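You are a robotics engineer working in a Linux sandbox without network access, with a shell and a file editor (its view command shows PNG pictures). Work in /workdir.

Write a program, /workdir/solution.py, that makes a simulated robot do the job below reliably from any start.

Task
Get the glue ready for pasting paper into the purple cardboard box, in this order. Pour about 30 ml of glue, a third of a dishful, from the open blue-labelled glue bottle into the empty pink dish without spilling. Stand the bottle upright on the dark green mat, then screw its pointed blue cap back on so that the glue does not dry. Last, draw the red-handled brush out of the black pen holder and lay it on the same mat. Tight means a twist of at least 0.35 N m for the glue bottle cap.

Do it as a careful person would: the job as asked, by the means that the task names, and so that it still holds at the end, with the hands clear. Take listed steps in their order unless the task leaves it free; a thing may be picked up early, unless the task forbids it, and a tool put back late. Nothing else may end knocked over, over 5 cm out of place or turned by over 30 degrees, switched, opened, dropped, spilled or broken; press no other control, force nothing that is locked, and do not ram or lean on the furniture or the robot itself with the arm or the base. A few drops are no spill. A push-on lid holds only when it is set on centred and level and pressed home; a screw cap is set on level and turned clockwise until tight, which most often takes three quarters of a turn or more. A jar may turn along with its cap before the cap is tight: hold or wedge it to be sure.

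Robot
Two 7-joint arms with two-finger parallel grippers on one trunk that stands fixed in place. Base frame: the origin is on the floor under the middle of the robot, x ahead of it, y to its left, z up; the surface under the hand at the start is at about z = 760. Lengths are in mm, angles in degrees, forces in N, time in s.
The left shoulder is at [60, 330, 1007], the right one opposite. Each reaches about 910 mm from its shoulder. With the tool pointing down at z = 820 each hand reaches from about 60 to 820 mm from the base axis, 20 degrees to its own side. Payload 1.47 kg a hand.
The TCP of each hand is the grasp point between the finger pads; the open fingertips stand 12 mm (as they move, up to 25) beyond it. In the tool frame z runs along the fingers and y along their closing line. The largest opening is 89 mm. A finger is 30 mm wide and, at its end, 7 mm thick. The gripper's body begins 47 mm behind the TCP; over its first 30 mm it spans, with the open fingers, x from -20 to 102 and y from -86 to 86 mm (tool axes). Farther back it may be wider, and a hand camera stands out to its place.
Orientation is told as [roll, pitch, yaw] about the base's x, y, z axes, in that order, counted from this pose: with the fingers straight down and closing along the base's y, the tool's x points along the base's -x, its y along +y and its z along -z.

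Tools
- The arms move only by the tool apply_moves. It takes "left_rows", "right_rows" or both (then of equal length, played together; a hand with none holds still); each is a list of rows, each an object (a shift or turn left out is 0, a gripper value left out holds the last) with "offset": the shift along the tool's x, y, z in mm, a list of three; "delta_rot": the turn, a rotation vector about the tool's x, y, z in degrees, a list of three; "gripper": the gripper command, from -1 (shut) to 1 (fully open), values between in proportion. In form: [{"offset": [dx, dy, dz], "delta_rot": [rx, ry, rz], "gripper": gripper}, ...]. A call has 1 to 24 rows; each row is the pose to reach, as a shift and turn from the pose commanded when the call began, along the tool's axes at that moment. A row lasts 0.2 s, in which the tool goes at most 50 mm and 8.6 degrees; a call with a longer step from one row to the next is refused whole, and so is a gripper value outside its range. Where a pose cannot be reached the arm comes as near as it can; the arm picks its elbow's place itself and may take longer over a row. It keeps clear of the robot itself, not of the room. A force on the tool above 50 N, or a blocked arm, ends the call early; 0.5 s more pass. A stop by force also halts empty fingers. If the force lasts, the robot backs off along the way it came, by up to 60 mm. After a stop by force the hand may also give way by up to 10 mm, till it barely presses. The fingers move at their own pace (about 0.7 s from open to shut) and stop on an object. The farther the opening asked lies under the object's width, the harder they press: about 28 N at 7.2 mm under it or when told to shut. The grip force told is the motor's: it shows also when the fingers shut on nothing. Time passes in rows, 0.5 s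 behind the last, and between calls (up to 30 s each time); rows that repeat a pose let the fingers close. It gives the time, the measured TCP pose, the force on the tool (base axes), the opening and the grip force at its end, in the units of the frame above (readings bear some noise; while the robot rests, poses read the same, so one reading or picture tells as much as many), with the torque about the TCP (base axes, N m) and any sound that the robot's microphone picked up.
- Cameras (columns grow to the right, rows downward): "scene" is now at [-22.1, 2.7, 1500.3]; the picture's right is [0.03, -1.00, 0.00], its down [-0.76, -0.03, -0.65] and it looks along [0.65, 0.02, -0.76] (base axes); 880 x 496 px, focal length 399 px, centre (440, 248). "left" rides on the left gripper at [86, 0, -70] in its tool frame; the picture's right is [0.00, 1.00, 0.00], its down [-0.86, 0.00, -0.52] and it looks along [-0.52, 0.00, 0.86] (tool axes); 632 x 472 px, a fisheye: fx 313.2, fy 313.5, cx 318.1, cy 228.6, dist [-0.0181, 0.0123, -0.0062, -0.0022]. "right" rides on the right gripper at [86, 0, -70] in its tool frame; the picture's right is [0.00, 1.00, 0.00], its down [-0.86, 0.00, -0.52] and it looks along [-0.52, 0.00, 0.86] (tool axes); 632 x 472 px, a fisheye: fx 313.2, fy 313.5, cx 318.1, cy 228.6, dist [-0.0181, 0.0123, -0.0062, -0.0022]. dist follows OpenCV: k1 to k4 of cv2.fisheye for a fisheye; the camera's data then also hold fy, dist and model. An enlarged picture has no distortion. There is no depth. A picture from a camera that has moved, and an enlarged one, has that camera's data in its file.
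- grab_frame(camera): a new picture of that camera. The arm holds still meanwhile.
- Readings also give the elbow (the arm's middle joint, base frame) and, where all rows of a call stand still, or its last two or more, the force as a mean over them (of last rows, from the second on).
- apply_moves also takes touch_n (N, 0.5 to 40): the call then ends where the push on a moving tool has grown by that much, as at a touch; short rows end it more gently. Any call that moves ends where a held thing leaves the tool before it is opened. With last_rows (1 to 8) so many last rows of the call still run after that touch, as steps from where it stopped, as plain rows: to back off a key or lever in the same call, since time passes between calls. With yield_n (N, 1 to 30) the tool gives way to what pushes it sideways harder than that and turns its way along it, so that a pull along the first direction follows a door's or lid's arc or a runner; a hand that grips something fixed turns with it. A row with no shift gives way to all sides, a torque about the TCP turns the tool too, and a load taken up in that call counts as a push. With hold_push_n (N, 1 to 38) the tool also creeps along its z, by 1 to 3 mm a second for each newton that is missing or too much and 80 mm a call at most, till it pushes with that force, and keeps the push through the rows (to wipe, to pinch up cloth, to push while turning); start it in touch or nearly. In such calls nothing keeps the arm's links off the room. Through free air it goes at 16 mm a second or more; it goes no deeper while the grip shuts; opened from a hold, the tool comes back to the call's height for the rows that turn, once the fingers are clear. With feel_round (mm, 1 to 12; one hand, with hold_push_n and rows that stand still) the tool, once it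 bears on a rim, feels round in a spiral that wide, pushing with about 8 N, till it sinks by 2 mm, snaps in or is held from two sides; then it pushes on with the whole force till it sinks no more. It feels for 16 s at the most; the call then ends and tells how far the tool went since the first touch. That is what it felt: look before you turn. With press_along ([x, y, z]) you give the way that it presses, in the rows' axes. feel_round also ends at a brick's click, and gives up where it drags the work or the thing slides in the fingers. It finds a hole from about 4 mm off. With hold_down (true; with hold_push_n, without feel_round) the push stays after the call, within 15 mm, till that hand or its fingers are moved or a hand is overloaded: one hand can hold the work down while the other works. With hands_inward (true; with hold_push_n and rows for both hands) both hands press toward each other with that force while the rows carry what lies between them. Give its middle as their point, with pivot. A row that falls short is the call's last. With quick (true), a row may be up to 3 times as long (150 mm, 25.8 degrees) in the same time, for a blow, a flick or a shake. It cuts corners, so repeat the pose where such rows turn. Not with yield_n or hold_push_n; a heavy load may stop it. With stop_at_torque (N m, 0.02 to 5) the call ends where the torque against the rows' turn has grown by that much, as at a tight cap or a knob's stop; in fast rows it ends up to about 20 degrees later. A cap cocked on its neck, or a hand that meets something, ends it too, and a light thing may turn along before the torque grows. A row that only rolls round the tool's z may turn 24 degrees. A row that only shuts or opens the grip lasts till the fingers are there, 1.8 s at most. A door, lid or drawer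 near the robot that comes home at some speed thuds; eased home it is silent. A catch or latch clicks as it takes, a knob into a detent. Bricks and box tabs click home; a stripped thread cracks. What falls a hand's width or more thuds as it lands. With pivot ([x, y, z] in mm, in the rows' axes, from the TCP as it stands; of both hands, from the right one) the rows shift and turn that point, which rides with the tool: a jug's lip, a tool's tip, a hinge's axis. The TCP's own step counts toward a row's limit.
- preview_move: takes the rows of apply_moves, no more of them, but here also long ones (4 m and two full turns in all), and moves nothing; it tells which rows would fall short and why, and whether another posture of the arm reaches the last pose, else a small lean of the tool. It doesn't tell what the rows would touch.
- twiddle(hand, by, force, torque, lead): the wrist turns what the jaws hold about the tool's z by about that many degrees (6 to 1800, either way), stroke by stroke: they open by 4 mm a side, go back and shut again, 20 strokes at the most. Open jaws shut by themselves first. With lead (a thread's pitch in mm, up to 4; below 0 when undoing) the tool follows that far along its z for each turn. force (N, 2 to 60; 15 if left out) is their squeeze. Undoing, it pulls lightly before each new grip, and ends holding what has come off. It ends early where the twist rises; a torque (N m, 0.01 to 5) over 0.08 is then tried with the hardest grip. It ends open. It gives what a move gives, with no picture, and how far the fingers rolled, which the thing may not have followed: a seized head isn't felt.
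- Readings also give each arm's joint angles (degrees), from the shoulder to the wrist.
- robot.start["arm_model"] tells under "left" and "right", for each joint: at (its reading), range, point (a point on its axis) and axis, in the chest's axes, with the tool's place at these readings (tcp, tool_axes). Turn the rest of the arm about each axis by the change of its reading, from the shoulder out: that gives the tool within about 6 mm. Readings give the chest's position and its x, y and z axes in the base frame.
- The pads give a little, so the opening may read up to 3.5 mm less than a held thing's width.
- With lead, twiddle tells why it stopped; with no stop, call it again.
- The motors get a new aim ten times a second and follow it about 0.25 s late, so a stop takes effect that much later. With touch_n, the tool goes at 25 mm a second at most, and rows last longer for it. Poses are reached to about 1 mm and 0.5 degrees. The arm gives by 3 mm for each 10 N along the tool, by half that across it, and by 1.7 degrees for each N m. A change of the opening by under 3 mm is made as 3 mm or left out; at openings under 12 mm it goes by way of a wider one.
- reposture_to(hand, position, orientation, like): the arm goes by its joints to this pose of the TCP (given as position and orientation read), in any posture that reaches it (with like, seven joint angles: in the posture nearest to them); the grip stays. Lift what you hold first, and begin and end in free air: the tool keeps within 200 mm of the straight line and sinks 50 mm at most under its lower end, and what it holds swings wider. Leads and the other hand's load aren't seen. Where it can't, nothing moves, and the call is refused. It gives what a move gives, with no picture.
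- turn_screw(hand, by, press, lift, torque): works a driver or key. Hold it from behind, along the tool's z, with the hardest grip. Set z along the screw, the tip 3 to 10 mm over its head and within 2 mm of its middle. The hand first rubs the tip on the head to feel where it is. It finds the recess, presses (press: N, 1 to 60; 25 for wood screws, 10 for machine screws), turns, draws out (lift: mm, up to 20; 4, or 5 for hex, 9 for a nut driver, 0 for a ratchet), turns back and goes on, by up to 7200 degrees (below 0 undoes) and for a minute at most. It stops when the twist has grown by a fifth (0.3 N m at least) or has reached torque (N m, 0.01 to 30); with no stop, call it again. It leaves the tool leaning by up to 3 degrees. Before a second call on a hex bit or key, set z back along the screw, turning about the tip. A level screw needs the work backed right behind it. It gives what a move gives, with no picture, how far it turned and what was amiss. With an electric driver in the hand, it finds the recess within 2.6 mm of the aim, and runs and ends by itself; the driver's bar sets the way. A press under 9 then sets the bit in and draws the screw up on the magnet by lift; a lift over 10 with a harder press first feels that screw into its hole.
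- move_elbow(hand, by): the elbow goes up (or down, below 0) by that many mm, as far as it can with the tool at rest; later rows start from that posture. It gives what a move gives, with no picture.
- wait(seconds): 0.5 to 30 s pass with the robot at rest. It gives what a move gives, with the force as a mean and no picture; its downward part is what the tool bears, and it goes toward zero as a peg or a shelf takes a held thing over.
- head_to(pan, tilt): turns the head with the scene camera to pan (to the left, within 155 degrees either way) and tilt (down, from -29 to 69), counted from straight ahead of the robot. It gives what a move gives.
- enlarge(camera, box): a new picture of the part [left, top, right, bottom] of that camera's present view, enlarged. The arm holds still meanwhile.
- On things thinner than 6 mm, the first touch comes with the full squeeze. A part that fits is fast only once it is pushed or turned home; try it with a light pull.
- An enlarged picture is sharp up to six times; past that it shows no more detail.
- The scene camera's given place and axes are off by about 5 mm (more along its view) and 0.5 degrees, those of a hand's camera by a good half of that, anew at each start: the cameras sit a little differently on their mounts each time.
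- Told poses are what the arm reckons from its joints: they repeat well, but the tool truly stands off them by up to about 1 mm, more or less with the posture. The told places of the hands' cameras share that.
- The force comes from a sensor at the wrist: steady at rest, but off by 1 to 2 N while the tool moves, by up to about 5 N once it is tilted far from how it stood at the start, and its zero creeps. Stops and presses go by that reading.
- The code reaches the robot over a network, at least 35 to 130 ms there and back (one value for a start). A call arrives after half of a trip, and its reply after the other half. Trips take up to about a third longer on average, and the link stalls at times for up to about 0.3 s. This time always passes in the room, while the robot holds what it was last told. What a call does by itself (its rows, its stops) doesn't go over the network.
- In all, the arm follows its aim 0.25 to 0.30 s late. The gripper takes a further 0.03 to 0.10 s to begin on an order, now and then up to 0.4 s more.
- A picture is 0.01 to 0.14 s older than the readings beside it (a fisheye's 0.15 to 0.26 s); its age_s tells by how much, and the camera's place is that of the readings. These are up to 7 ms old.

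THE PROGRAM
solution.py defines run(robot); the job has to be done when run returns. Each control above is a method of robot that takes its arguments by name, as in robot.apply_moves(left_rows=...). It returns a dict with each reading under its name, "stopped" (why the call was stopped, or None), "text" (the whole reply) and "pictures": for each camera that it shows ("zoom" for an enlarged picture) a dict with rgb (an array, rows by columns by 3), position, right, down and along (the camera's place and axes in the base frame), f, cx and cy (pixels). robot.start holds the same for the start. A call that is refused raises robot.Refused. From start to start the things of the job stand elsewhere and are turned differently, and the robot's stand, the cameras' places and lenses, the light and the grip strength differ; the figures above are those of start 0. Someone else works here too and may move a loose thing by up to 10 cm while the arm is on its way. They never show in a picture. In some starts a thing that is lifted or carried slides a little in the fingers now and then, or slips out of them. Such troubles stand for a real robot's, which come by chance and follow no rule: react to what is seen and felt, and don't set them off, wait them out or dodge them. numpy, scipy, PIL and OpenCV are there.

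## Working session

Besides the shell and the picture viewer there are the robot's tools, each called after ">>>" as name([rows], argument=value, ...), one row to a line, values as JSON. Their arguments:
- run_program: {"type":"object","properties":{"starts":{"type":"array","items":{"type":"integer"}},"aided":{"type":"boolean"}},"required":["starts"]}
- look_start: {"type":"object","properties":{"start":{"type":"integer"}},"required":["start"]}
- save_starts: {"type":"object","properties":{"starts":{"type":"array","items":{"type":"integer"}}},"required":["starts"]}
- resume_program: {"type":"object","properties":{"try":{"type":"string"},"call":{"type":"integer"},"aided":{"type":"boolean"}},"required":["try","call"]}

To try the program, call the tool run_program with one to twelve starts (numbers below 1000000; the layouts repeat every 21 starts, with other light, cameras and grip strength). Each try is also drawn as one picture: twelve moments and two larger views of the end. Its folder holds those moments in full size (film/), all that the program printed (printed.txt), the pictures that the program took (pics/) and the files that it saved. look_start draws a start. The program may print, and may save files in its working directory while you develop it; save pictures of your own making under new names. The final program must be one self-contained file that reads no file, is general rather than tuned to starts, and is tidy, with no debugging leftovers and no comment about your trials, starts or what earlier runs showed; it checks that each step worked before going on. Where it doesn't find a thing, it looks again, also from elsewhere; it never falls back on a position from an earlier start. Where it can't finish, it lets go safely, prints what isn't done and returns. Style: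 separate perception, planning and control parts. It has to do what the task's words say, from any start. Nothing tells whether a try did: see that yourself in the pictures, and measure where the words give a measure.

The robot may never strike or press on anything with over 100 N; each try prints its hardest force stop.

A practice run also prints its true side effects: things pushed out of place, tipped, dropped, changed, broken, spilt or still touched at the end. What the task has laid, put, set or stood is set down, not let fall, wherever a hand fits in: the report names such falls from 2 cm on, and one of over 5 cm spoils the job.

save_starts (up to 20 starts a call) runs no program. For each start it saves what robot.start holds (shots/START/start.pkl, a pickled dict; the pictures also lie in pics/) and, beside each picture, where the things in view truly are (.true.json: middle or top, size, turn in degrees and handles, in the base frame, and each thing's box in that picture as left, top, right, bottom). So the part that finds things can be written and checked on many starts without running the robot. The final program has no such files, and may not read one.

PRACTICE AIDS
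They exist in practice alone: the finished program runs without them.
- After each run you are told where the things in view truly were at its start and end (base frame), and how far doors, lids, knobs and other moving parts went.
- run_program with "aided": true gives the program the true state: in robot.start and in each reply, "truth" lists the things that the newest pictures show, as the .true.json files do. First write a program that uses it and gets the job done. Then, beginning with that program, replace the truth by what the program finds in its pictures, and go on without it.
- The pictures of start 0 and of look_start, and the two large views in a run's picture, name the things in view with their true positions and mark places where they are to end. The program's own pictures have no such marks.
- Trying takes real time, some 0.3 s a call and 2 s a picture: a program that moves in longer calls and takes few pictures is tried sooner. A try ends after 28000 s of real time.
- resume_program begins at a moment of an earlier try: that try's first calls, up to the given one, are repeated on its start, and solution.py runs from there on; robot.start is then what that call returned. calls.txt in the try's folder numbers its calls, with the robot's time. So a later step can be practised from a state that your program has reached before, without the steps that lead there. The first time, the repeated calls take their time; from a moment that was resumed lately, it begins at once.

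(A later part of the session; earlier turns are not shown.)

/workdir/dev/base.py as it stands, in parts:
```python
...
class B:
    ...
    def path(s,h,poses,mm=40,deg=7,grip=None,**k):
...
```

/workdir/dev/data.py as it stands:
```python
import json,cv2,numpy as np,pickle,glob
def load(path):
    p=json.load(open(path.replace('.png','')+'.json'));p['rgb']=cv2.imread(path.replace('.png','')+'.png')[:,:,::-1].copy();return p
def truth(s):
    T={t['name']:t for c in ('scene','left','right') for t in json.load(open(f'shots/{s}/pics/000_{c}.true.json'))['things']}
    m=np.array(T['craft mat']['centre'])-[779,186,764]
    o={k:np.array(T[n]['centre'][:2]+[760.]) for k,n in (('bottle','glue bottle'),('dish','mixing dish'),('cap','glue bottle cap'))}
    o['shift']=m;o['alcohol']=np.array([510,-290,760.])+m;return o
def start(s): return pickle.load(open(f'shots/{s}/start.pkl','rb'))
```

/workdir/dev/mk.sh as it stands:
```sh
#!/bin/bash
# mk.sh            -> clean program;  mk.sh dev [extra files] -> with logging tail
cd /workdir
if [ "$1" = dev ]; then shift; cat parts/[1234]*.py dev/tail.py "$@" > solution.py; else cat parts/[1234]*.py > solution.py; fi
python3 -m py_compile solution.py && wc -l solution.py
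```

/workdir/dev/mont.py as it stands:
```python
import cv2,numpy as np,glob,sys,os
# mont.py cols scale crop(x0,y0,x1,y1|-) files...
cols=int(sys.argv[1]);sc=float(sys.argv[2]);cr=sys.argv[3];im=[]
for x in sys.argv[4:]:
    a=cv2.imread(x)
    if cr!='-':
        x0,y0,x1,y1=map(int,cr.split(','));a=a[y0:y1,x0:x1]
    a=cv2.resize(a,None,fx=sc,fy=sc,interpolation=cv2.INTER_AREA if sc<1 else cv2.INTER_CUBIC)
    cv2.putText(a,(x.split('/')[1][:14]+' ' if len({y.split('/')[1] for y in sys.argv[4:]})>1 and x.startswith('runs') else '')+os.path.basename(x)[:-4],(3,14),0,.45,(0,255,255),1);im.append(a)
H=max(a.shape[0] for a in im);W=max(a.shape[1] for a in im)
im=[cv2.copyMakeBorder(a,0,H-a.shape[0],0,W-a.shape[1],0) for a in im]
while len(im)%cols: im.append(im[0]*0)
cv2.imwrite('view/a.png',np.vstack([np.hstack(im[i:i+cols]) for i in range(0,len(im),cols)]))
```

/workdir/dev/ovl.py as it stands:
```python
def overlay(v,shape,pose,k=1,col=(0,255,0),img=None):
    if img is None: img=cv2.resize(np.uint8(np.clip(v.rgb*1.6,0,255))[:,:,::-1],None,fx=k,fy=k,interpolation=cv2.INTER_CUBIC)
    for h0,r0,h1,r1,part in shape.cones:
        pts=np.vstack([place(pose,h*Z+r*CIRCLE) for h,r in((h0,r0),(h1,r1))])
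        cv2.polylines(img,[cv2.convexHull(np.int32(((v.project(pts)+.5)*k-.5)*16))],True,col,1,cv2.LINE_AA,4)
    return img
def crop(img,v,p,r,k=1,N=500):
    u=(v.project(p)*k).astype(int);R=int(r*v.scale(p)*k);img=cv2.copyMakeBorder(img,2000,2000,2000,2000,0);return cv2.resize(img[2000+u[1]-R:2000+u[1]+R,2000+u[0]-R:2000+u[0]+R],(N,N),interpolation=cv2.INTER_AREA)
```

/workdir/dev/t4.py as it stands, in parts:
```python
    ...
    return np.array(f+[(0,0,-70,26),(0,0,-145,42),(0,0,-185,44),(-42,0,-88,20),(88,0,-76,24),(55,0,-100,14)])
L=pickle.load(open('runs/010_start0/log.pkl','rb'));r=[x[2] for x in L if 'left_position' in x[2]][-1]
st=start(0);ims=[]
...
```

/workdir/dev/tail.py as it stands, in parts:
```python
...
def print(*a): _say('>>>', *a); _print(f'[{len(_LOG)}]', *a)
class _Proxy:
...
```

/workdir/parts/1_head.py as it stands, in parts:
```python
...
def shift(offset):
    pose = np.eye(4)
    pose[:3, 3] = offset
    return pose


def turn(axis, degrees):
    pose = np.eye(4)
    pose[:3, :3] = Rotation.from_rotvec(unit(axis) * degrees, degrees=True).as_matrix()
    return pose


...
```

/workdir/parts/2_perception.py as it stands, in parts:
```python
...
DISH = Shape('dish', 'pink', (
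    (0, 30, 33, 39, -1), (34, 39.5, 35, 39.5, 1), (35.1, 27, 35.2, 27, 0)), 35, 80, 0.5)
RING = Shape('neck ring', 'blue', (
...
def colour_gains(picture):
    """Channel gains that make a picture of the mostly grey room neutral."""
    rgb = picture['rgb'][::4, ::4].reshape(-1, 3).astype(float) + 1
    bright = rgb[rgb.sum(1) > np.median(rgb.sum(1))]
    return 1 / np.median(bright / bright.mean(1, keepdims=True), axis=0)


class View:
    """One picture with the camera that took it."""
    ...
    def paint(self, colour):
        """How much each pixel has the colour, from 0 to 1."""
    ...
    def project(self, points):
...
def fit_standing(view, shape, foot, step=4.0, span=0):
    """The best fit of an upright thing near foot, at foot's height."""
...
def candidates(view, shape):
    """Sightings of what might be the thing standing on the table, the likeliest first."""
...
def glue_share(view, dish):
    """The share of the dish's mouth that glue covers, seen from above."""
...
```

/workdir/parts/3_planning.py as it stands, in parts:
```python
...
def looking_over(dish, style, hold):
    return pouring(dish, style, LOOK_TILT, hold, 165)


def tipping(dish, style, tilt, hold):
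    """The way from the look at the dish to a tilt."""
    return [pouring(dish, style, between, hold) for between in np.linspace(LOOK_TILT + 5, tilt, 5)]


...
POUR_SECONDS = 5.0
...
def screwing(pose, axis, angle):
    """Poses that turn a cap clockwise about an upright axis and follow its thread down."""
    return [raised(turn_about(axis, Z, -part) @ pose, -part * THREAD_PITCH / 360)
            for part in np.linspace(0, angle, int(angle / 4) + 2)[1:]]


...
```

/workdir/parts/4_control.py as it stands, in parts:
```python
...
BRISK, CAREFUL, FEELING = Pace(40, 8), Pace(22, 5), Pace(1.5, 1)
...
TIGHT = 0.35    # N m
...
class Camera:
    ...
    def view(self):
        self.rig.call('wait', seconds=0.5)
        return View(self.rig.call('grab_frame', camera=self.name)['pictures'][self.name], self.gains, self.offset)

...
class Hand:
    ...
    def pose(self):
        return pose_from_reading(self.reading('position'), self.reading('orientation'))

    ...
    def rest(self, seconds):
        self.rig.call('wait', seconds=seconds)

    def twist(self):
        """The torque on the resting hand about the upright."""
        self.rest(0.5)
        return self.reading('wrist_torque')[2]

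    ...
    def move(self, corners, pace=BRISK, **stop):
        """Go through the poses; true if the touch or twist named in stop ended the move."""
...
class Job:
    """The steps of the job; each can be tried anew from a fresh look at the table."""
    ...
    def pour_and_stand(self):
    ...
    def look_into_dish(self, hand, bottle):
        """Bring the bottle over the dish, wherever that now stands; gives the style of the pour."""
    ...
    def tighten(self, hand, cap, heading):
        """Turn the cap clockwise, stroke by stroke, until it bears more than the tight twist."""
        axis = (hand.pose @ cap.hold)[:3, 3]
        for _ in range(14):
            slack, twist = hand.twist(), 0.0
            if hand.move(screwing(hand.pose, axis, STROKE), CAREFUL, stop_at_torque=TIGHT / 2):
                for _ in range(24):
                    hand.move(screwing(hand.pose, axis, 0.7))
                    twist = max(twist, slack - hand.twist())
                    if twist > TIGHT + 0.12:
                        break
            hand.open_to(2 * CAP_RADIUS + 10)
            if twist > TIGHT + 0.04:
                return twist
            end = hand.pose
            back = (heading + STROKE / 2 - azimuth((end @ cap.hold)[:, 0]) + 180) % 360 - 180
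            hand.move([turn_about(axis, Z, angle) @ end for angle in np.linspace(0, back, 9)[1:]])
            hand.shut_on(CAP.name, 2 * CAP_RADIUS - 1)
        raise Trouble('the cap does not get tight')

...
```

```bash
cd /workdir; python3 -c "
import pickle
for s in (1,2,4,5,6,8,9,11):
  L=pickle.load(open(f'runs/015_start{s}/log.pkl','rb'))
  I=[i for i,x in enumerate(L) if 'stop_at_torque' in x[1] and x[2]['stopped']];i0=I[0]
  Y=lambda r:[int(t['yaw']) for t in r['truth'] if 'glue bottle' in t['name']]
  print(s,'F',L[i0][2]['left_finger_force'],L[i0][2]['right_finger_force'],'stroke',sum('stop_at_torque' in x[1] for x in L[:i0]),Y(L[i0][2]),' '.join('%.0f'%(100*x[2]['left_wrist_torque'][2]) for x in L[i0:i0+49] if x[0]=='wait'),Y(L[i0+48][2]),'max',max(x[2]['left_wrist_torque'][2] for x in L[i0:]),'crack' if any('crack' in x[2].get('text','') for x in L) else '')
"; grep -E 'fit_held cap|find_neck|calibration' runs/015_start{5,11}/dev.txt | cut -d: -f2- | cut -c1-110; sed -n '/shut_on cap/,/Trouble/p' runs/015_start3/dev.txt | cut -c1-130 | head; sed -n '/shut_on cap/,/Trouble: the cap/p' runs/015_start7/dev.txt | cut -c1-130 | head -20
```

```text
[129] calibration (array([ 430.2, -180.8,  774. ]), array([ 1.1, -1.6,  0.1])) from (array([ 428.6, -179.5,  7
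[140] fit_held cap [-2.1 -0.3 28.4] lean 13.4 score 0.76 
[144] fit_held cap [-2.6 -0.2 29.4] lean 14.0 score 0.79 
[148] find_neck [722.1  81.5 765. ] true ([721.0, 82.0, 839.0], 0) 
[154] find_neck [722.1  81.3 765. ] true ([721.0, 82.0, 839.0], 0) 
[160] find_neck [722.   81.8 765. ] true ([721.0, 83.0, 839.0], 0) 
[163] fit_held cap [-1.3 -0.2 28.5] lean 11.9 score 0.70 
[167] find_neck [722.1  82.1 765. ] true ([721.0, 83.0, 839.0], 0) 
[170] fit_held cap [-1.4 -0.1 29.2] lean 11.7 score 0.71 
[106] calibration (array([ 379.6, -179.9,  774. ]), array([-1.7, -1. ,  0.1])) from (array([ 378.3, -181.5,  7
[117] fit_held cap [-2.8  0.7 29.6] lean 14.0 score 0.76 
[121] fit_held cap [-2.7  0.4 29.6] lean 13.7 score 0.82 
[125] find_neck [666.1  89.1 765. ] true ([666.0, 89.0, 839.0], 0) 
[131] find_neck [665.9  89.  765. ] true ([666.0, 89.0, 839.0], 0) 
[137] find_neck [665.4  87.2 765. ] true ([665.0, 87.0, 839.0], 0) 
[140] fit_held cap [-1.1  0.2 28.2] lean 11.2 score 0.74 
[145] find_neck [665.5  87.2 765. ] true ([665.0, 87.0, 839.0], 0) 
[148] fit_held cap [-1.   0.  28.5] lean 11.0 score 0.75 
[186] shut_on cap 27.3 [ 376.7 -226.4  789.7] F [ 0.1  0.4 -0.5] ([380.0, -230.0, 781.0], 1) 
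[189] fit_held cap [-1.3  0.1 27.8] lean 12.3 score 0.70 
[193] fit_held cap [-1.7  0.1 27.8] lean 13.1 score 0.76 
[197] >>> Trouble: the bottle is no longer where it was seen
[160] shut_on cap 27.2 [ 425.9 -127.4  790. ] F [ 0.1 -0.1  0.1] ([429.0, -131.0, 781.0], 0) 
[163] fit_held cap [-2.5  1.  29.3] lean 14.7 score 0.79 
[167] fit_held cap [-2.5  0.4 29.6] lean 14.4 score 0.80 
[168] STOP stopped in row 7 (left hand): the held thing left the tool; the commanded pose is now the measured one
[168] TEXT heard: thud
[168] >>> Trouble: stopped in row 7 (left hand): the held thing left the tool; the commanded pose is now the measured one
[176] find scene glue bottle [696.5 122.4 765. ] true ([719.0, 127.0, 839.0], 0) 
[177] find scene cap None true ([446.0, 147.0, 771.0], 115) 
[178] find scene dish [442.2 251.  760. ] true ([463.0, 258.0, 777.0], 0) 
[182] find scene cap [437.3 146.  760. ] true ([446.0, 147.0, 771.0], 115) 
[182] best_of handle the cap: left merit 0.58 (-120, -8) [  32.   -8.  -13.  122.   14.   69. -107.] 
[187] find left cap [449.9 157.8 760. ] true ([446.0, 147.0, 771.0], 115) 
[191] find left cap None true ([446.0, 147.0, 771.0], 115) 
[191] >>> Trouble: the cap is no longer where it was seenTraceback (most recent call last):
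  File "<string>", line 7, in <module>
    print(s,'F',L[i0][2]['left_finger_force'],L[i0][2]['right_finger_force'],'stroke',sum('stop_at_torque' in x[1] for x in L[:i0]),Y(L[i0][2]),' '.join('%.0f'%(100*x[2]['left_wrist_torque'][2]) for x in L[i0:i0+49] if x[0]=='wait'),Y(L[i0+48][2]),'max',max(x[2]['left_wrist_torque'][2] for x in L[i0:]),'crack' if any('crack' in x[2].get('text','') for x in L) else '')
                                                                                                                                                                                                                                                              ~~~^^^^^^^^^^^^^^^^^^^^^^^^^^^^^^^^^^^^^^^^^^^^^^
  File "<string>", line 7, in <genexpr>
    print(s,'F',L[i0][2]['left_finger_force'],L[i0][2]['right_finger_force'],'stroke',sum('stop_at_torque' in x[1] for x in L[:i0]),Y(L[i0][2]),' '.join('%.0f'%(100*x[2]['left_wrist_torque'][2]) for x in L[i0:i0+49] if x[0]=='wait'),Y(L[i0+48][2]),'max',max(x[2]['left_wrist_torque'][2] for x in L[i0:]),'crack' if any('crack' in x[2].get('text','') for x in L) else '')
                                                                                                                                                                                                                                                                  ~~~~^^^^^^^^^^^^^^^^^^^^^
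KeyError: 'left_wrist_torque'
```

```bash
cd /workdir; python3 -c "
import pickle
for s in (1,2,4,5,6,8,9,11):
  L=pickle.load(open(f'runs/015_start{s}/log.pkl','rb'))
  I=[i for i,x in enumerate(L) if 'stop_at_torque' in x[1] and x[2]['stopped']];i0=I[0]
  Y=lambda r:[int(t['yaw']) for t in r['truth'] if 'glue bottle' in t['name']]
  print(s,'F',L[i0][2]['left_finger_force'],L[i0][2]['right_finger_force'],'stroke',sum('stop_at_torque' in x[1] for x in L[:i0]),Y(L[i0][2]),' '.join('%.0f'%(100*x[2]['left_wrist_torque'][2]) for x in L[i0:i0+49] if x[0]=='wait'),Y(L[i0+48][2]),'max',max(x[2].get('left_wrist_torque',[0,0,0])[2] for x in L[i0:]),Y(L[I[-1]][2]),'crack' if any('crack' in x[2].get('text','') for x in L) else '')
"; f(){ ls runs/015_start$1/pics/*_$2.png; }; python3 dev/mont.py 3 0.55 - $(python3 - <<'E'
import glob
def near(s,n):
    c=[l.split() for l in open(f'/workdir/runs/015_start{s}/calls.txt')];k=sum(x[-1] in('grab_frame','enlarge') for x in c[:n]);P=[p for p in sorted(glob.glob(f'runs/015_start{s}/pics/*.png')) if '/000_' not in p];return P[k-1]
print(near(3,102),near(10,92),near(12,80),near(3,196),near(3,197),near(7,187))
E
)
```

```text
1 F 27.8 27.5 stroke 4 [-59, 95] -1 8 24 24 29 29 30 33 33 36 36 39 41 40 43 43 45 44 47 47 43 50 51 51 [-61, 82] max 0.69 [-64, 69] 
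2 F 28.2 27.9 stroke 4 [136, 80] -7 11 24 24 26 27 29 30 31 36 35 38 41 42 43 43 42 46 46 48 49 50 51 52 [134, 67] max 0.63 [121, 50] 
4 F 28.1 27.7 stroke 4 [-5, 82] -6 8 26 29 33 32 35 36 37 40 40 43 43 47 47 48 50 52 54 56 56 59 59 60 [-6, 68] max 0.82 [-20, 48] 
5 F 27.7 28.1 stroke 4 [-68, 86] -5 7 26 26 29 30 31 34 33 36 38 41 42 41 46 45 47 48 51 54 51 54 55 56 [-70, 72] max 0.74 [-74, 60] 
6 F 28.1 27.7 stroke 4 [63, 92] -7 4 24 24 24 27 28 30 32 30 35 38 37 40 39 44 42 46 48 45 48 48 52 50 [62, 78] max 0.7 [59, 67] 
8 F 27.6 27.7 stroke 4 [-145, 87] -12 4 27 26 28 30 31 33 34 34 39 38 42 42 43 46 46 49 50 53 52 52 54 53 [-146, 73] max 0.74 [-150, 61] 
9 F 28.0 28.1 stroke 4 [-130, 83] -10 3 23 23 27 26 30 32 33 35 36 39 40 42 44 44 47 47 50 49 50 53 54 54 [-131, 70] max 0.73 [-135, 58] 
11 F 28.2 27.7 stroke 4 [171, 93] -14 2 18 27 30 31 31 34 34 34 37 38 41 41 42 44 46 48 47 49 50 52 51 53 [168, 81] max 0.68 [160, 63] 
```

View /workdir/view/a.png

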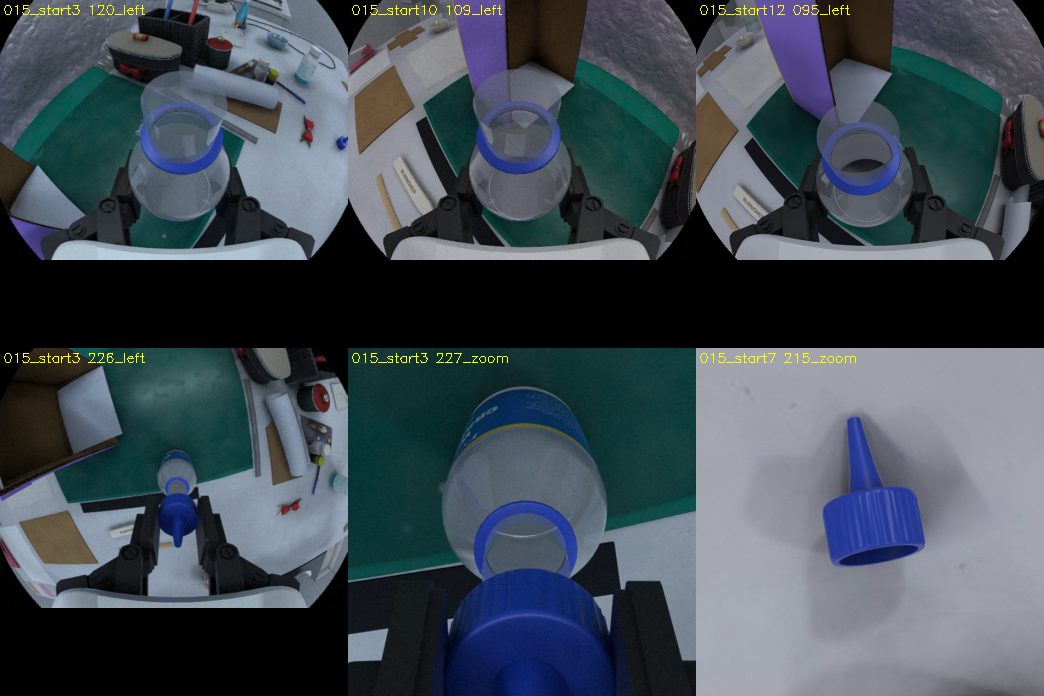

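```bash
cd /workdir; cat > dev/pic.py <<'E'
import glob,sys
def near(run,n):
    c=[l.split() for l in open(f'/workdir/runs/{run}/calls.txt')];k=sum(x[-1] in('grab_frame','enlarge') for x in c[:n]);P=[p for p in sorted(glob.glob(f'runs/{run}/pics/*.png'),key=lambda p:int(p.split('/')[-1].split('_')[0])) if '/000_' not in p];return P[k-1]
if __name__=='__main__':
    for a in sys.argv[1:]:
        r,ns=a.split(':')
        for n in ns.split(','): print(near(r,int(n)))
E
grep -h 'left dish None' runs/015_start{3,10,12}/dev.txt | head -12 | cut -c1-40 | tr '\n' ' '; grep -h 'right dish None' runs/015_start{3,10,12}/dev.txt | cut -c1-40 | tr '\n' ' '; grep -h 'best_of pour' runs/015_start{3,10,12}/dev.txt | cut -c1-70 | head -5
```

```text
[89] find left dish None true ([338.0, 7 [79] find left dish None true ([318.0, 2 [127] find left dish None true ([318.0,  [175] find left dish None true ([318.0,  [223] find left dish None true ([318.0,  [271] find left dish None true ([318.0,  [319] find left dish None true ([318.0,  [67] find left dish None true ([369.0, 2 [129] find left dish None true ([369.0,  [177] find left dish None true ([369.0,  [224] find left dish None true ([369.0,  [271] find left dish None true ([369.0,  [27] best_of pour: left merit 0.56 ((-80, -1), -60) [  54.   23.  -18.
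[132] best_of pour: left merit 0.57 ((20, 1), 30) [ 50.  48.  -8.  76.
[27] best_of pour: left merit 0.50 ((0, 1), 45) [  56.   36.   15.   9
[123] best_of pour: left merit 0.55 ((80, 1), 45) [ 73.  50. -46.  92.
[171] best_of pour: left merit 0.55 ((80, 1), 45) [ 74.  50. -46.  92.
```

```bash
cd /workdir; cat > dev/t18.py <<'E'
import sys,time;sys.path.insert(0,'dev')
from data import *
from pic import near
exec(''.join(open(f).read() for f in sorted(glob.glob('parts/[123]*.py'))));exec(open('dev/ovl.py').read())
np.set_printoptions(precision=1,suppress=True,linewidth=200)
ims=[]
for s,n in((3,89),(10,79),(12,67)):
    g=colour_gains(load(f'runs/015_start{s}/pics/000_left'));v=View(load(near(f'015_start{s}',n)),g);d=truth(s)['dish']
    print([(c.pose[:3,3],round(c.score,2)) for c in candidates(v,DISH)[:2]],fit_standing(v,DISH,d).score,g)
    u=v.project(d+35*Z).astype(int);print(v.redness[u[1],u[0]-80:u[0]+80:6].round(2)*100,v.blueness[u[1],u[0]-80:u[0]+80:6].round(2)*100,sep='\n')
    ims.append(np.vstack([crop(overlay(v,DISH,shift(d),2),v,d+30*Z,60,2,330),crop(cv2.cvtColor(np.uint8(255*v.paint('pink')),cv2.COLOR_GRAY2BGR),v,d+30*Z,60,1,330)]))
cv2.imwrite('view/a.png',np.hstack(ims))
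E
python3 dev/t18.py
```

```text
[(array([338.8,   8.5, 760. ]), np.float64(0.45))] 0.44699644297361374 [1.1 1.  0.9]
[-0.  2. 21. 25. 17.  5.  4.  3.  3.  3.  4.  2.  3.  1.  4.  3.  3.  4.  5.  4.  7.  6. 22. 24. 28. 15. -1.]
[-0.  1.  2.  3.  2. -4. -3. -5. -6. -7. -6. -8. -6. -7. -6. -6. -6. -6. -7. -7. -5. -6. -2. -1.  3.  3.  2.]
[(array([319.1, 224.2, 760. ]), np.float64(0.46))] 0.45821885019540787 [1. 1. 1.]
[ 1. -1.  4. 29. 27. 26.  6.  5.  4.  3.  3.  3.  4.  3.  2.  2.  2.  2.  2.  3.  2.  4.  5.  5. 22. 26.  1.]
[ 2.  2.  3.  5.  3.  1. -6. -7. -7. -7. -6. -5. -5. -6. -6. -6. -5. -6. -5. -4. -6. -5. -4. -4.  1.  5.  1.]
[(array([368.6,  24.3, 760. ]), np.float64(0.46))] 0.4639884829521179 [1.  1.  0.9]
[ 2.  2. 27. 30. 25. 26.  8.  7.  7.  5.  3.  3.  3.  3.  3.  3.  3.  3.  3.  4.  5.  4.  5. 22. 28. 19.  0.]
[-0. -0.  4.  4.  0. -1. -7. -7. -6. -6. -6. -6. -6. -6. -6. -6. -6. -6. -6. -5. -5. -4. -5.  2.  4.  3. -0.]
```

View /workdir/view/a.png

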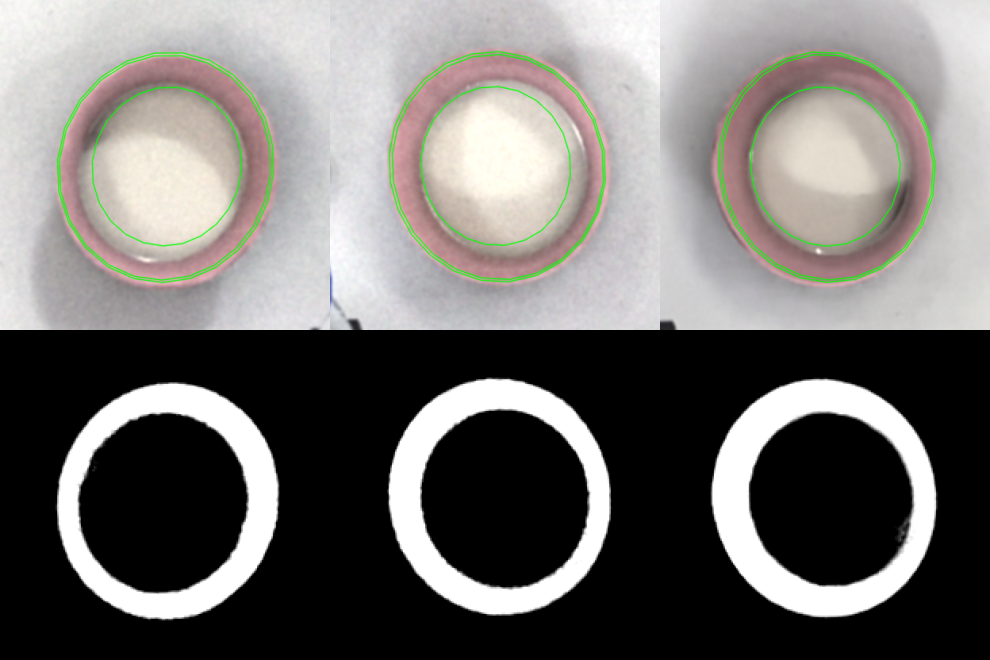

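```bash
cd /workdir; python3 - <<'E'
p='/workdir/parts/2_perception.py';s=open(p).read()
s=s.replace("(0, 30, 33, 39, -1), (34, 39.5, 35, 39.5, 1), (35.1, 27, 35.2, 27, 0)), 35, 80, 0.5)","(0, 30, 33, 39, -1), (34, 40, 35, 40, 1), (35.1, 34, 35.2, 34, 0)), 35, 80, 0.45)")
open(p,'w').write(s)
p='/workdir/parts/4_control.py';s=open(p).read()
s=s.replace("twist = max(twist, slack - hand.twist())","twist = max(twist, hand.twist() - slack)")
s=s.replace("stop_at_torque=TIGHT / 2):\n                for _ in range(24):\n                    hand.move(screwing(hand.pose, axis, 0.7))","stop_at_torque=TIGHT):\n                for _ in range(12):\n                    hand.move(screwing(hand.pose, axis, 2.5))")
s=s.replace("if twist > TIGHT + 0.12:","if twist > TIGHT + 0.15:").replace("if twist > TIGHT + 0.04:","if twist > TIGHT + 0.06:")
open(p,'w').write(s)
import pickle,re
plan={}
for st,k in {1:4,2:4,4:2,5:4,6:1,8:2,9:6,11:3}.items():
    t=open(f'runs/015_start{st}/dev.txt').read();tilts=[float(x) for x in re.findall(r'next_tilt poured \S+ -> (\S+)',t)][:k]
    plan[tuple(pickle.load(open(f'shots/{st}/start.pkl','rb'))['left_position'])]=tilts
open('dev/twin.py','w').write('''
_PLAN=%r
def _pour(self,hand,bottle,weight):
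    p=np.array(self.rig.robot.start['left_position']);tilts=_PLAN[min(_PLAN,key=lambda k:np.linalg.norm(p-k))]
    style=self.look_into_dish(hand,bottle);hold=bottle.hold
    dish=self.scene.feet[DISH.name]-85*turn(Z,style[0])[:3,0]
    hand.move([looking_over(dish,style,hold)],CAREFUL)
    for t in tilts:
        way=tipping(dish,style,t,hold);hand.move(way,CAREFUL);hand.rest(POUR_SECONDS);hand.move(way[-2::-1],CAREFUL);hand.rest(3);hand.move([looking_over(dish,style,hold)],CAREFUL);hand.rest(7)
    hand.camera.view();print(tilts);raise SystemError
Job.pour=_pour
Job.stand_bottle=lambda *a:None
def run(robot):
    try: Job(_Proxy(robot)).pour_and_stand()
    except SystemError: pass
'''%plan)
E
python3 dev/t18.py | grep float; python3 dev/t1.py | cut -d'|' -f3 | awk '{print $2, $(NF>7?7:6)}' | head -0;  python3 dev/t1.py | cut -d'|' -f3 | sed -E 's/\[[^]]*\]//g' | tr -d '\n' | tr -s ' '; dev/mk.sh dev dev/twin.py
```

```text
[(array([337.9,   8.5, 760. ]), np.float64(0.85))] 0.8469275310635567 [1.1 1.  0.9]
[(array([318.5, 224.2, 760. ]), np.float64(0.84))] 0.844390518963337 [1. 1. 1.]
[(array([367.7,  24.3, 760. ]), np.float64(0.79))] 0.7879192680120468 [1.  1.  0.9]
 cap 0.87 bad 0.31 z0.99 cap 0.84 bad 0.31 z0.97 cap 0.89 bad 0.51 z0.98 cap 0.84 bad 0.50 z0.98 cap 0.86 bad 0.12 z0.99 cap 0.80 bad 0.35 z0.98 cap 0.85 bad 0.38 z0.97 cap 0.82 bad 0.20 z0.98 cap 0.69 bad 0.49 z0.84 cap 0.85 bad 0.26 z0.98 cap 0.84 bad 0.29 z0.98 cap 0.86 bad 0.43 z0.97 cap 0.84 bad 0.17 z0.99 cap 0.86 bad 0.36 z0.98 cap 0.84 bad 0.45 z0.98 cap 0.85 bad 0.50 z0.98 cap 0.86 bad 0.20 z0.99 cap 0.86 bad 0.56 z0.98 cap 0.28 bad 0.37 z0.39 cap 0.86 bad 0.36 z0.97 cap 0.88 bad 0.37 z0.98 1539 solution.py
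```

>>> run_program(starts=[1,2,4,5,6,8,9,11], aided=true)

```text
start 1: the program ran to its end; ended at 158 s after 57 calls; force stops 0; side effects: glue bottle tipped; spilled 25 ml or g; glue bottle is still touched; something was spilt; picture: runs/016_start1/film.png
truly, at the start (base frame, mm): glue bottle middle [421.0, 162.0, 834.0], turned -20.0 degrees; mixing dish middle [369.0, 6.0, 777.0], turned -10.0 degrees; craft mat middle [779.0, 186.0, 764.0], turned -90.0 degrees; glue brush middle [816.0, -207.0, 851.0], turned 0.0 degrees; alcohol bottle cap middle [510.0, -290.0, 863.0], turned -100.0 degrees; glue bottle cap middle [380.0, -130.0, 781.0], turned -90.0 degrees; bow middle [489.0, -112.0, 765.0], turned -95.0 degrees; stirring stick middle [490.0, 260.0, 761.0], turned -93.0 degrees; alcohol bottle middle [510.0, -290.0, 814.0], turned -100.0 degrees; lime paint cap middle [604.0, -177.0, 806.0], turned 140.0 degrees; white paint cap middle [632.0, -179.0, 824.0], turned 130.0 degrees; burnisher middle [555.0, 253.0, 764.0], turned -86.0 degrees; paint bottle middle [604.0, -177.0, 784.0], turned 140.0 degrees; pen middle [559.0, -214.0, 763.0], turned 164.0 degrees; paint bottle middle [632.0, -179.0, 793.0], turned 130.0 degrees
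truly, at the end (base frame, mm): glue bottle middle [224.0, -45.0, 892.0], turned -49.0 degrees; mixing dish middle [369.0, 6.0, 777.0], turned -10.0 degrees; craft mat middle [779.0, 186.0, 764.0], turned -90.0 degrees; glue brush middle [816.0, -207.0, 851.0], turned 0.0 degrees; glue bottle cap middle [380.0, -130.0, 781.0], turned -90.0 degrees; bow middle [489.0, -112.0, 765.0], turned -95.0 degrees; cardboard scrap middle [270.0, -450.0, 762.0], turned -65.0 degrees; alcohol bottle cap middle [510.0, -290.0, 863.0], turned -100.0 degrees; alcohol bottle middle [510.0, -290.0, 814.0], turned -100.0 degrees; pen middle [559.0, -214.0, 763.0], turned 164.0 degrees; paint bottle middle [604.0, -177.0, 784.0], turned 140.0 degrees; stirring stick middle [490.0, 260.0, 761.0], turned -93.0 degrees; cardboard offcut middle [649.0, -109.0, 761.0], turned -90.0 degrees; glue gun cord middle [539.0, -612.0, 765.0]; rolled paper middle [672.0, -110.0, 781.0], its own corners [[756.0, -68.0, 793.0], [755.0, -123.0, 790.0], [595.0, -163.0, 787.0], [601.0, -124.0, 801.0]], 26% lying open
[57] [84.5, 85.5, 86.5, 87.5]

start 2: the program ran to its end; ended at 152 s after 58 calls; force stops 0; side effects: glue bottle tipped; spilled 22 ml or g; glue bottle is still touched; something was spilt; picture: runs/016_start2/film.png
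truly, at the start (base frame, mm): glue bottle middle [344.0, -155.0, 834.0], turned 75.0 degrees; mixing dish middle [240.0, 110.0, 777.0], turned 158.0 degrees; craft mat middle [779.0, 87.0, 764.0], turned -90.0 degrees; glue brush middle [816.0, -306.0, 851.0], turned 0.0 degrees; alcohol bottle cap middle [510.0, -390.0, 863.0], turned -100.0 degrees; alcohol bottle middle [510.0, -390.0, 814.0], turned -100.0 degrees; glue bottle cap middle [380.0, -230.0, 781.0], turned -90.0 degrees; lime paint cap middle [604.0, -277.0, 806.0], turned 140.0 degrees; white paint cap middle [632.0, -279.0, 824.0], turned 130.0 degrees; pen middle [559.0, -314.0, 763.0], turned 164.0 degrees; stirring stick middle [490.0, 160.0, 761.0], turned -93.0 degrees; bow middle [489.0, -212.0, 765.0], turned -95.0 degrees; paint bottle middle [604.0, -277.0, 784.0], turned 140.0 degrees; burnisher middle [555.0, 153.0, 764.0], turned -86.0 degrees; paint bottle middle [632.0, -279.0, 793.0], turned 130.0 degrees; plastic palette middle [652.0, -327.0, 761.0], turned -90.0 degrees
truly, at the end (base frame, mm): glue bottle middle [214.0, 264.0, 896.0], turned 51.0 degrees; mixing dish middle [240.0, 110.0, 777.0], turned 158.0 degrees; craft mat middle [779.0, 87.0, 764.0], turned -90.0 degrees; glue brush middle [816.0, -306.0, 851.0], turned 0.0 degrees; stirring stick middle [490.0, 160.0, 761.0], turned -93.0 degrees; alcohol bottle cap middle [510.0, -390.0, 863.0], turned -100.0 degrees; cardboard scrap middle [270.0, -550.0, 762.0], turned -65.0 degrees; burnisher middle [555.0, 153.0, 764.0], turned -86.0 degrees; alcohol bottle middle [510.0, -390.0, 814.0], turned -100.0 degrees; lid panel middle [544.0, 450.0, 762.0], turned -90.0 degrees; glue bottle cap middle [380.0, -230.0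, 781.0], turned -90.0 degrees; foam strip middle [614.0, 137.0, 761.0], turned 84.0 degrees
[58] [83.5, 85.5, 86.5, 87.5]

start 4: the program ran to its end; ended at 108 s after 46 calls; force stops 0; side effects: glue bottle tipped; spilled 9 ml or g; glue bottle is still touched; something was spilt; picture: runs/016_start4/film.png
truly, at the start (base frame, mm): glue bottle middle [530.0, 72.0, 834.0], turned 7.0 degrees; mixing dish middle [345.0, 93.0, 777.0], turned 54.0 degrees; craft mat middle [779.0, 186.0, 764.0], turned -90.0 degrees; glue brush middle [816.0, -207.0, 851.0], turned 0.0 degrees; alcohol bottle cap middle [510.0, -290.0, 863.0], turned -100.0 degrees; glue bottle cap middle [380.0, -130.0, 781.0], turned -90.0 degrees; stirring stick middle [490.0, 260.0, 761.0], turned -93.0 degrees; bow middle [489.0, -112.0, 765.0], turned -95.0 degrees; alcohol bottle middle [510.0, -290.0, 814.0], turned -100.0 degrees; lime paint cap middle [604.0, -177.0, 806.0], turned 140.0 degrees; burnisher middle [555.0, 253.0, 764.0], turned -86.0 degrees; white paint cap middle [632.0, -179.0, 824.0], turned 130.0 degrees; pen middle [559.0, -214.0, 763.0], turned 164.0 degrees; paint bottle middle [604.0, -177.0, 784.0], turned 140.0 degrees; foam strip middle [614.0, 237.0, 761.0], turned 84.0 degrees; paint bottle middle [632.0, -179.0, 793.0], turned 130.0 degrees
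truly, at the end (base frame, mm): glue bottle middle [225.0, -6.0, 892.0], turned 40.0 degrees; mixing dish middle [345.0, 93.0, 777.0], turned 54.0 degrees; craft mat middle [779.0, 186.0, 764.0], turned -90.0 degrees; glue brush middle [816.0, -207.0, 851.0], turned 0.0 degrees; glue bottle cap middle [380.0, -130.0, 781.0], turned -90.0 degrees; bow middle [489.0, -112.0, 765.0], turned -95.0 degrees; cardboard scrap middle [270.0, -450.0, 762.0], turned -65.0 degrees; alcohol bottle cap middle [510.0, -290.0, 863.0], turned -100.0 degrees; stirring stick middle [490.0, 260.0, 761.0], turned -93.0 degrees; pen middle [559.0, -214.0, 763.0], turned 164.0 degrees; alcohol bottle middle [510.0, -290.0, 814.0], turned -100.0 degrees; lime paint cap middle [604.0, -177.0, 806.0], turned 140.0 degrees; paint bottle middle [604.0, -177.0, 784.0], turned 140.0 degrees; burnisher middle [555.0, 253.0, 764.0], turned -86.0 degrees; cardboard offcut middle [649.0, -109.0, 761.0], turned -90.0 degrees; glue gun cord middle [539.0, -612.0, 765.0]
[46] [83.5, 85.5]

start 5: the program ran to its end; ended at 157 s after 58 calls; force stops 0; side effects: glue bottle tipped; spilled 20 ml or g; glue bottle is still touched; something was spilt; picture: runs/016_start5/film.png
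truly, at the start (base frame, mm): glue bottle middle [459.0, 71.0, 834.0], turned -128.0 degrees; mixing dish middle [402.0, 230.0, 777.0], turned -3.0 degrees; craft mat middle [829.0, 136.0, 764.0], turned -90.0 degrees; glue brush middle [866.0, -257.0, 851.0], turned 0.0 degrees; glue bottle cap middle [430.0, -180.0, 781.0], turned -90.0 degrees; alcohol bottle cap middle [560.0, -340.0, 863.0], turned -100.0 degrees; bow middle [539.0, -162.0, 765.0], turned -95.0 degrees; stirring stick middle [540.0, 210.0, 761.0], turned -93.0 degrees; alcohol bottle middle [560.0, -340.0, 814.0], turned -100.0 degrees; burnisher middle [605.0, 203.0, 764.0], turned -86.0 degrees; lime paint cap middle [654.0, -227.0, 806.0], turned 140.0 degrees; white paint cap middle [682.0, -229.0, 824.0], turned 130.0 degrees; pen middle [609.0, -264.0, 763.0], turned 164.0 degrees; paint bottle middle [654.0, -227.0, 784.0], turned 140.0 degrees
truly, at the end (base frame, mm): glue bottle middle [324.0, 97.0, 890.0], turned -63.0 degrees; mixing dish middle [402.0, 230.0, 777.0], turned -3.0 degrees; craft mat middle [829.0, 136.0, 764.0], turned -90.0 degrees; glue brush middle [866.0, -257.0, 851.0], turned 0.0 degrees; stirring stick middle [540.0, 210.0, 761.0], turned -93.0 degrees; glue bottle cap middle [430.0, -180.0, 781.0], turned -90.0 degrees; burnisher middle [605.0, 203.0, 764.0], turned -86.0 degrees; bow middle [539.0, -162.0, 765.0], turned -95.0 degrees; cardboard scrap middle [320.0, -500.0, 762.0], turned -65.0 degrees; foam strip middle [664.0, 187.0, 761.0], turned 84.0 degrees; alcohol bottle cap middle [560.0, -340.0, 863.0], turned -100.0 degrees; alcohol bottle middle [560.0, -340.0, 814.0], turned -100.0 degrees
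[58] [83.5, 85.5, 86.5, 87.5]

start 6: the program ran to its end; ended at 78 s after 40 calls; force stops 0; side effects: glue bottle tipped; spilled 8 ml or g; glue bottle is still touched; something was spilt; picture: runs/016_start6/film.png
truly, at the start (base frame, mm): glue bottle middle [291.0, -107.0, 834.0], turned -26.0 degrees; mixing dish middle [358.0, 81.0, 777.0], turned -120.0 degrees; craft mat middle [779.0, 136.0, 764.0], turned -90.0 degrees; glue brush middle [816.0, -257.0, 851.0], turned 0.0 degrees; alcohol bottle cap middle [510.0, -340.0, 863.0], turned -100.0 degrees; glue bottle cap middle [380.0, -180.0, 781.0], turned -90.0 degrees; alcohol bottle middle [510.0, -340.0, 814.0], turned -100.0 degrees; bow middle [489.0, -162.0, 765.0], turned -95.0 degrees; lime paint cap middle [604.0, -227.0, 806.0], turned 140.0 degrees; white paint cap middle [632.0, -229.0, 824.0], turned 130.0 degrees; pen middle [559.0, -264.0, 763.0], turned 164.0 degrees; paint bottle middle [604.0, -227.0, 784.0], turned 140.0 degrees; paint bottle middle [632.0, -229.0, 793.0], turned 130.0 degrees; cardboard offcut middle [649.0, -159.0, 761.0], turned -90.0 degrees; stirring stick middle [490.0, 210.0, 761.0], turned -93.0 degrees; rolled paper middle [672.0, -160.0, 781.0], its own corners [[756.0, -118.0, 793.0], [755.0, -173.0, 790.0], [595.0, -213.0, 787.0], [601.0, -174.0, 801.0]], 26% lying open
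truly, at the end (base frame, mm): glue bottle middle [334.0, 233.0, 893.0], turned -9.0 degrees; mixing dish middle [358.0, 81.0, 777.0], turned -120.0 degrees; craft mat middle [779.0, 136.0, 764.0], turned -90.0 degrees; glue brush middle [816.0, -257.0, 851.0], turned 0.0 degrees; stirring stick middle [490.0, 210.0, 761.0], turned -93.0 degrees; burnisher middle [555.0, 203.0, 764.0], turned -86.0 degrees; foam strip middle [614.0, 187.0, 761.0], turned 84.0 degrees; alcohol bottle cap middle [510.0, -340.0, 863.0], turned -100.0 degrees; cardboard scrap middle [270.0, -500.0, 762.0], turned -65.0 degrees; lid panel middle [544.0, 500.0, 762.0], turned -90.0 degrees; alcohol bottle middle [510.0, -340.0, 814.0], turned -100.0 degrees; glue bottle cap middle [380.0, -180.0, 781.0], turned -90.0 degrees; bow middle [489.0, -162.0, 765.0], turned -95.0 degrees
[40] [84.5]

start 8: the program ran to its end; ended at 107 s after 46 calls; force stops 0; side effects: glue bottle tipped; spilled 16 ml or g; glue bottle is still touched; something was spilt; picture: runs/016_start8/film.png
truly, at the start (base frame, mm): glue bottle middle [356.0, -182.0, 834.0], turned 170.0 degrees; mixing dish middle [304.0, 189.0, 777.0], turned -40.0 degrees; craft mat middle [829.0, 137.0, 764.0], turned -90.0 degrees; glue brush middle [866.0, -256.0, 851.0], turned 0.0 degrees; alcohol bottle cap middle [560.0, -340.0, 863.0], turned -100.0 degrees; alcohol bottle middle [560.0, -340.0, 814.0], turned -100.0 degrees; glue bottle cap middle [430.0, -180.0, 781.0], turned -90.0 degrees; pen middle [609.0, -264.0, 763.0], turned 164.0 degrees; cardboard scrap middle [320.0, -500.0, 762.0], turned -65.0 degrees; lime paint cap middle [654.0, -227.0, 806.0], turned 140.0 degrees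; white paint cap middle [682.0, -229.0, 824.0], turned 130.0 degrees; bow middle [539.0, -162.0, 765.0], turned -95.0 degrees; paint bottle middle [654.0, -227.0, 784.0], turned 140.0 degrees; glue dish middle [650.0, -500.0, 777.0], turned -90.0 degrees; paint bottle middle [682.0, -229.0, 793.0], turned 130.0 degrees; plastic palette middle [702.0, -277.0, 761.0], turned -90.0 degrees
truly, at the end (base frame, mm): glue bottle middle [229.0, 324.0, 892.0], turned -180.0 degrees; mixing dish middle [304.0, 189.0, 777.0], turned -40.0 degrees; craft mat middle [829.0, 137.0, 764.0], turned -90.0 degrees; glue brush middle [866.0, -256.0, 851.0], turned 0.0 degrees; stirring stick middle [540.0, 210.0, 761.0], turned -93.0 degrees; cardboard scrap middle [320.0, -500.0, 762.0], turned -65.0 degrees; alcohol bottle cap middle [560.0, -340.0, 863.0], turned -100.0 degrees; burnisher middle [605.0, 203.0, 764.0], turned -86.0 degrees; lid panel middle [594.0, 500.0, 762.0], turned -90.0 degrees; alcohol bottle middle [560.0, -340.0, 814.0], turned -100.0 degrees
[46] [85.6, 86.6]

start 9: the program ran to its end; ended at 198 s after 70 calls; force stops 0; side effects: glue bottle tipped; spilled 26 ml or g; glue bottle is still touched; something was spilt; picture: runs/016_start9/film.png
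truly, at the start (base frame, mm): glue bottle middle [547.0, -12.0, 834.0], turned -144.0 degrees; mixing dish middle [450.0, 193.0, 777.0], turned -47.0 degrees; craft mat middle [829.0, 137.0, 764.0], turned -90.0 degrees; glue brush middle [866.0, -256.0, 851.0], turned 0.0 degrees; glue bottle cap middle [430.0, -180.0, 781.0], turned -90.0 degrees; alcohol bottle cap middle [560.0, -340.0, 863.0], turned -100.0 degrees; bow middle [539.0, -162.0, 765.0], turned -95.0 degrees; alcohol bottle middle [560.0, -340.0, 814.0], turned -100.0 degrees; lime paint cap middle [654.0, -227.0, 806.0], turned 140.0 degrees; white paint cap middle [682.0, -229.0, 824.0], turned 130.0 degrees; pen middle [609.0, -264.0, 763.0], turned 164.0 degrees; stirring stick middle [540.0, 210.0, 761.0], turned -93.0 degrees; paint bottle middle [654.0, -227.0, 784.0], turned 140.0 degrees
truly, at the end (base frame, mm): glue bottle middle [333.0, 92.0, 892.0], turned -71.0 degrees; mixing dish middle [450.0, 193.0, 777.0], turned -47.0 degrees; craft mat middle [829.0, 137.0, 764.0], turned -90.0 degrees; glue brush middle [866.0, -256.0, 851.0], turned 0.0 degrees; stirring stick middle [540.0, 210.0, 761.0], turned -93.0 degrees; glue bottle cap middle [430.0, -180.0, 781.0], turned -90.0 degrees; burnisher middle [605.0, 203.0, 764.0], turned -86.0 degrees; bow middle [539.0, -162.0, 765.0], turned -95.0 degrees; cardboard scrap middle [320.0, -500.0, 762.0], turned -65.0 degrees; foam strip middle [664.0, 187.0, 761.0], turned 84.0 degrees; alcohol bottle cap middle [560.0, -340.0, 863.0], turned -100.0 degrees; alcohol bottle middle [560.0, -340.0, 814.0], turned -100.0 degrees
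[70] [81.4, 83.4, 85.4, 86.4, 87.4, 88.4]

start 11: the program ran to its end; ended at 129 s after 51 calls; force stops 0; side effects: glue bottle tipped; spilled 28 ml or g; glue bottle is still touched; something was spilt; picture: runs/016_start11/film.png
truly, at the start (base frame, mm): glue bottle middle [530.0, 45.0, 834.0], turned 129.0 degrees; mixing dish middle [360.0, -47.0, 777.0], turned -168.0 degrees; craft mat middle [779.0, 136.0, 764.0], turned -90.0 degrees; glue brush middle [816.0, -257.0, 851.0], turned 0.0 degrees; glue bottle cap middle [380.0, -180.0, 781.0], turned -90.0 degrees; alcohol bottle cap middle [510.0, -340.0, 863.0], turned -100.0 degrees; stirring stick middle [490.0, 210.0, 761.0], turned -93.0 degrees; burnisher middle [555.0, 203.0, 764.0], turned -86.0 degrees; bow middle [489.0, -162.0, 765.0], turned -95.0 degrees; alcohol bottle middle [510.0, -340.0, 814.0], turned -100.0 degrees; lime paint cap middle [604.0, -227.0, 806.0], turned 140.0 degrees; foam strip middle [614.0, 187.0, 761.0], turned 84.0 degrees; white paint cap middle [632.0, -229.0, 824.0], turned 130.0 degrees; pen middle [559.0, -264.0, 763.0], turned 164.0 degrees; paint bottle middle [604.0, -227.0, 784.0], turned 140.0 degrees; paint bottle middle [632.0, -229.0, 793.0], turned 130.0 degrees
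truly, at the end (base frame, mm): glue bottle middle [332.0, 107.0, 892.0], turned 105.0 degrees; mixing dish middle [360.0, -47.0, 777.0], turned -168.0 degrees; craft mat middle [779.0, 136.0, 764.0], turned -90.0 degrees; glue brush middle [816.0, -257.0, 851.0], turned 0.0 degrees; stirring stick middle [490.0, 210.0, 761.0], turned -93.0 degrees; burnisher middle [555.0, 203.0, 764.0], turned -86.0 degrees; glue bottle cap middle [380.0, -180.0, 781.0], turned -90.0 degrees; foam strip middle [614.0, 187.0, 761.0], turned 84.0 degrees; bow middle [489.0, -162.0, 765.0], turned -95.0 degrees; alcohol bottle cap middle [510.0, -340.0, 863.0], turned -100.0 degrees; cardboard scrap middle [270.0, -500.0, 762.0], turned -65.0 degrees; alcohol bottle middle [510.0, -340.0, 814.0], turned -100.0 degrees; cardboard offcut middle [649.0, -159.0, 761.0], turned -90.0 degrees; straightedge middle [696.0, -89.0, 761.0], turned 174.0 degrees; lime paint cap middle [604.0, -227.0, 806.0], turned 140.0 degrees; rolled paper middle [672.0, -160.0, 781.0], its own corners [[756.0, -118.0, 793.0], [755.0, -173.0, 790.0], [595.0, -213.0, 787.0], [601.0, -174.0, 801.0]], 26% lying open
[51] [85.6, 87.6, 88.6]
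```

```bash
cd /workdir
cat > dev/t19.py <<'E'
import sys,re;sys.path.insert(0,'dev')
from data import *
from pic import near
exec(''.join(open(f).read() for f in sorted(glob.glob('parts/[123]*.py'))))
np.set_printoptions(precision=1,suppress=True,linewidth=200)
TW={1:(4,25),2:(4,22),4:(2,9),5:(4,20),6:(1,8),8:(2,16),9:(6,26),11:(3,28)}
ims=[]
for s,(k,ml) in TW.items():
    t=open(f'runs/015_start{s}/dev.txt').read();ns=[int(n) for n in re.findall(r'\[(\d+)\] glue_share',t)]
    h=re.search(r'best_of pour: (\w+)',t)[1];g=colour_gains(load(f'runs/015_start{s}/pics/000_{h}'));v=View(load(near(f'015_start{s}',ns[k])),g);d=truth(s)['dish']
    reach=np.arange(-46,46.1,.25);grid=d+np.dstack([*np.meshgrid(reach,reach),np.full((len(reach),)*2,35.)]);px=np.float32(v.project(grid));red=cv2.remap(v.redness,px,None,cv2.INTER_LINEAR)
    r=np.hypot(*np.meshgrid(reach,reach));print(s,ml,'%.3f'%glue_share(v,d),'cam',v.origin-d,'table %.2f wall %.2f glue %.2f'%(np.median(red[r>44]),np.median(red[(r>34)&(r<37)]),np.median(red[r<10])))
    ims.append(cv2.resize(np.uint8(np.clip(cv2.remap(v.rgb,px,None,cv2.INTER_LINEAR)*1.5,0,255))[:,:,::-1],(260,260)))
cv2.imwrite('view/a.png',np.vstack([np.hstack(ims[:4]),np.hstack(ims[4:])]))
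E
python3 dev/t19.py
```

```text
1 25 0.568 cam [ 16.1 -19.7 209.1] table 0.01 wall 0.27 glue 0.02
2 22 0.537 cam [ 20.5  -4.5 209.2] table 0.02 wall 0.26 glue 0.03
4 9 0.429 cam [ 18.4  -9.7 209. ] table 0.01 wall 0.28 glue 0.04
5 20 0.550 cam [ 25.3  -3.4 209.6] table 0.01 wall 0.26 glue 0.03
6 8 0.240 cam [ 24.8  -3.9 209.7] table 0.01 wall 0.29 glue 0.05
8 16 0.515 cam [ 24.1   5.1 208.7] table 0.02 wall 0.28 glue 0.03
9 26 0.565 cam [ 21.9 -15.4 209.3] table 0.00 wall 0.26 glue 0.04
11 28 0.579 cam [ 22.3  -2.1 209.5] table 0.01 wall 0.26 glue 0.03
```

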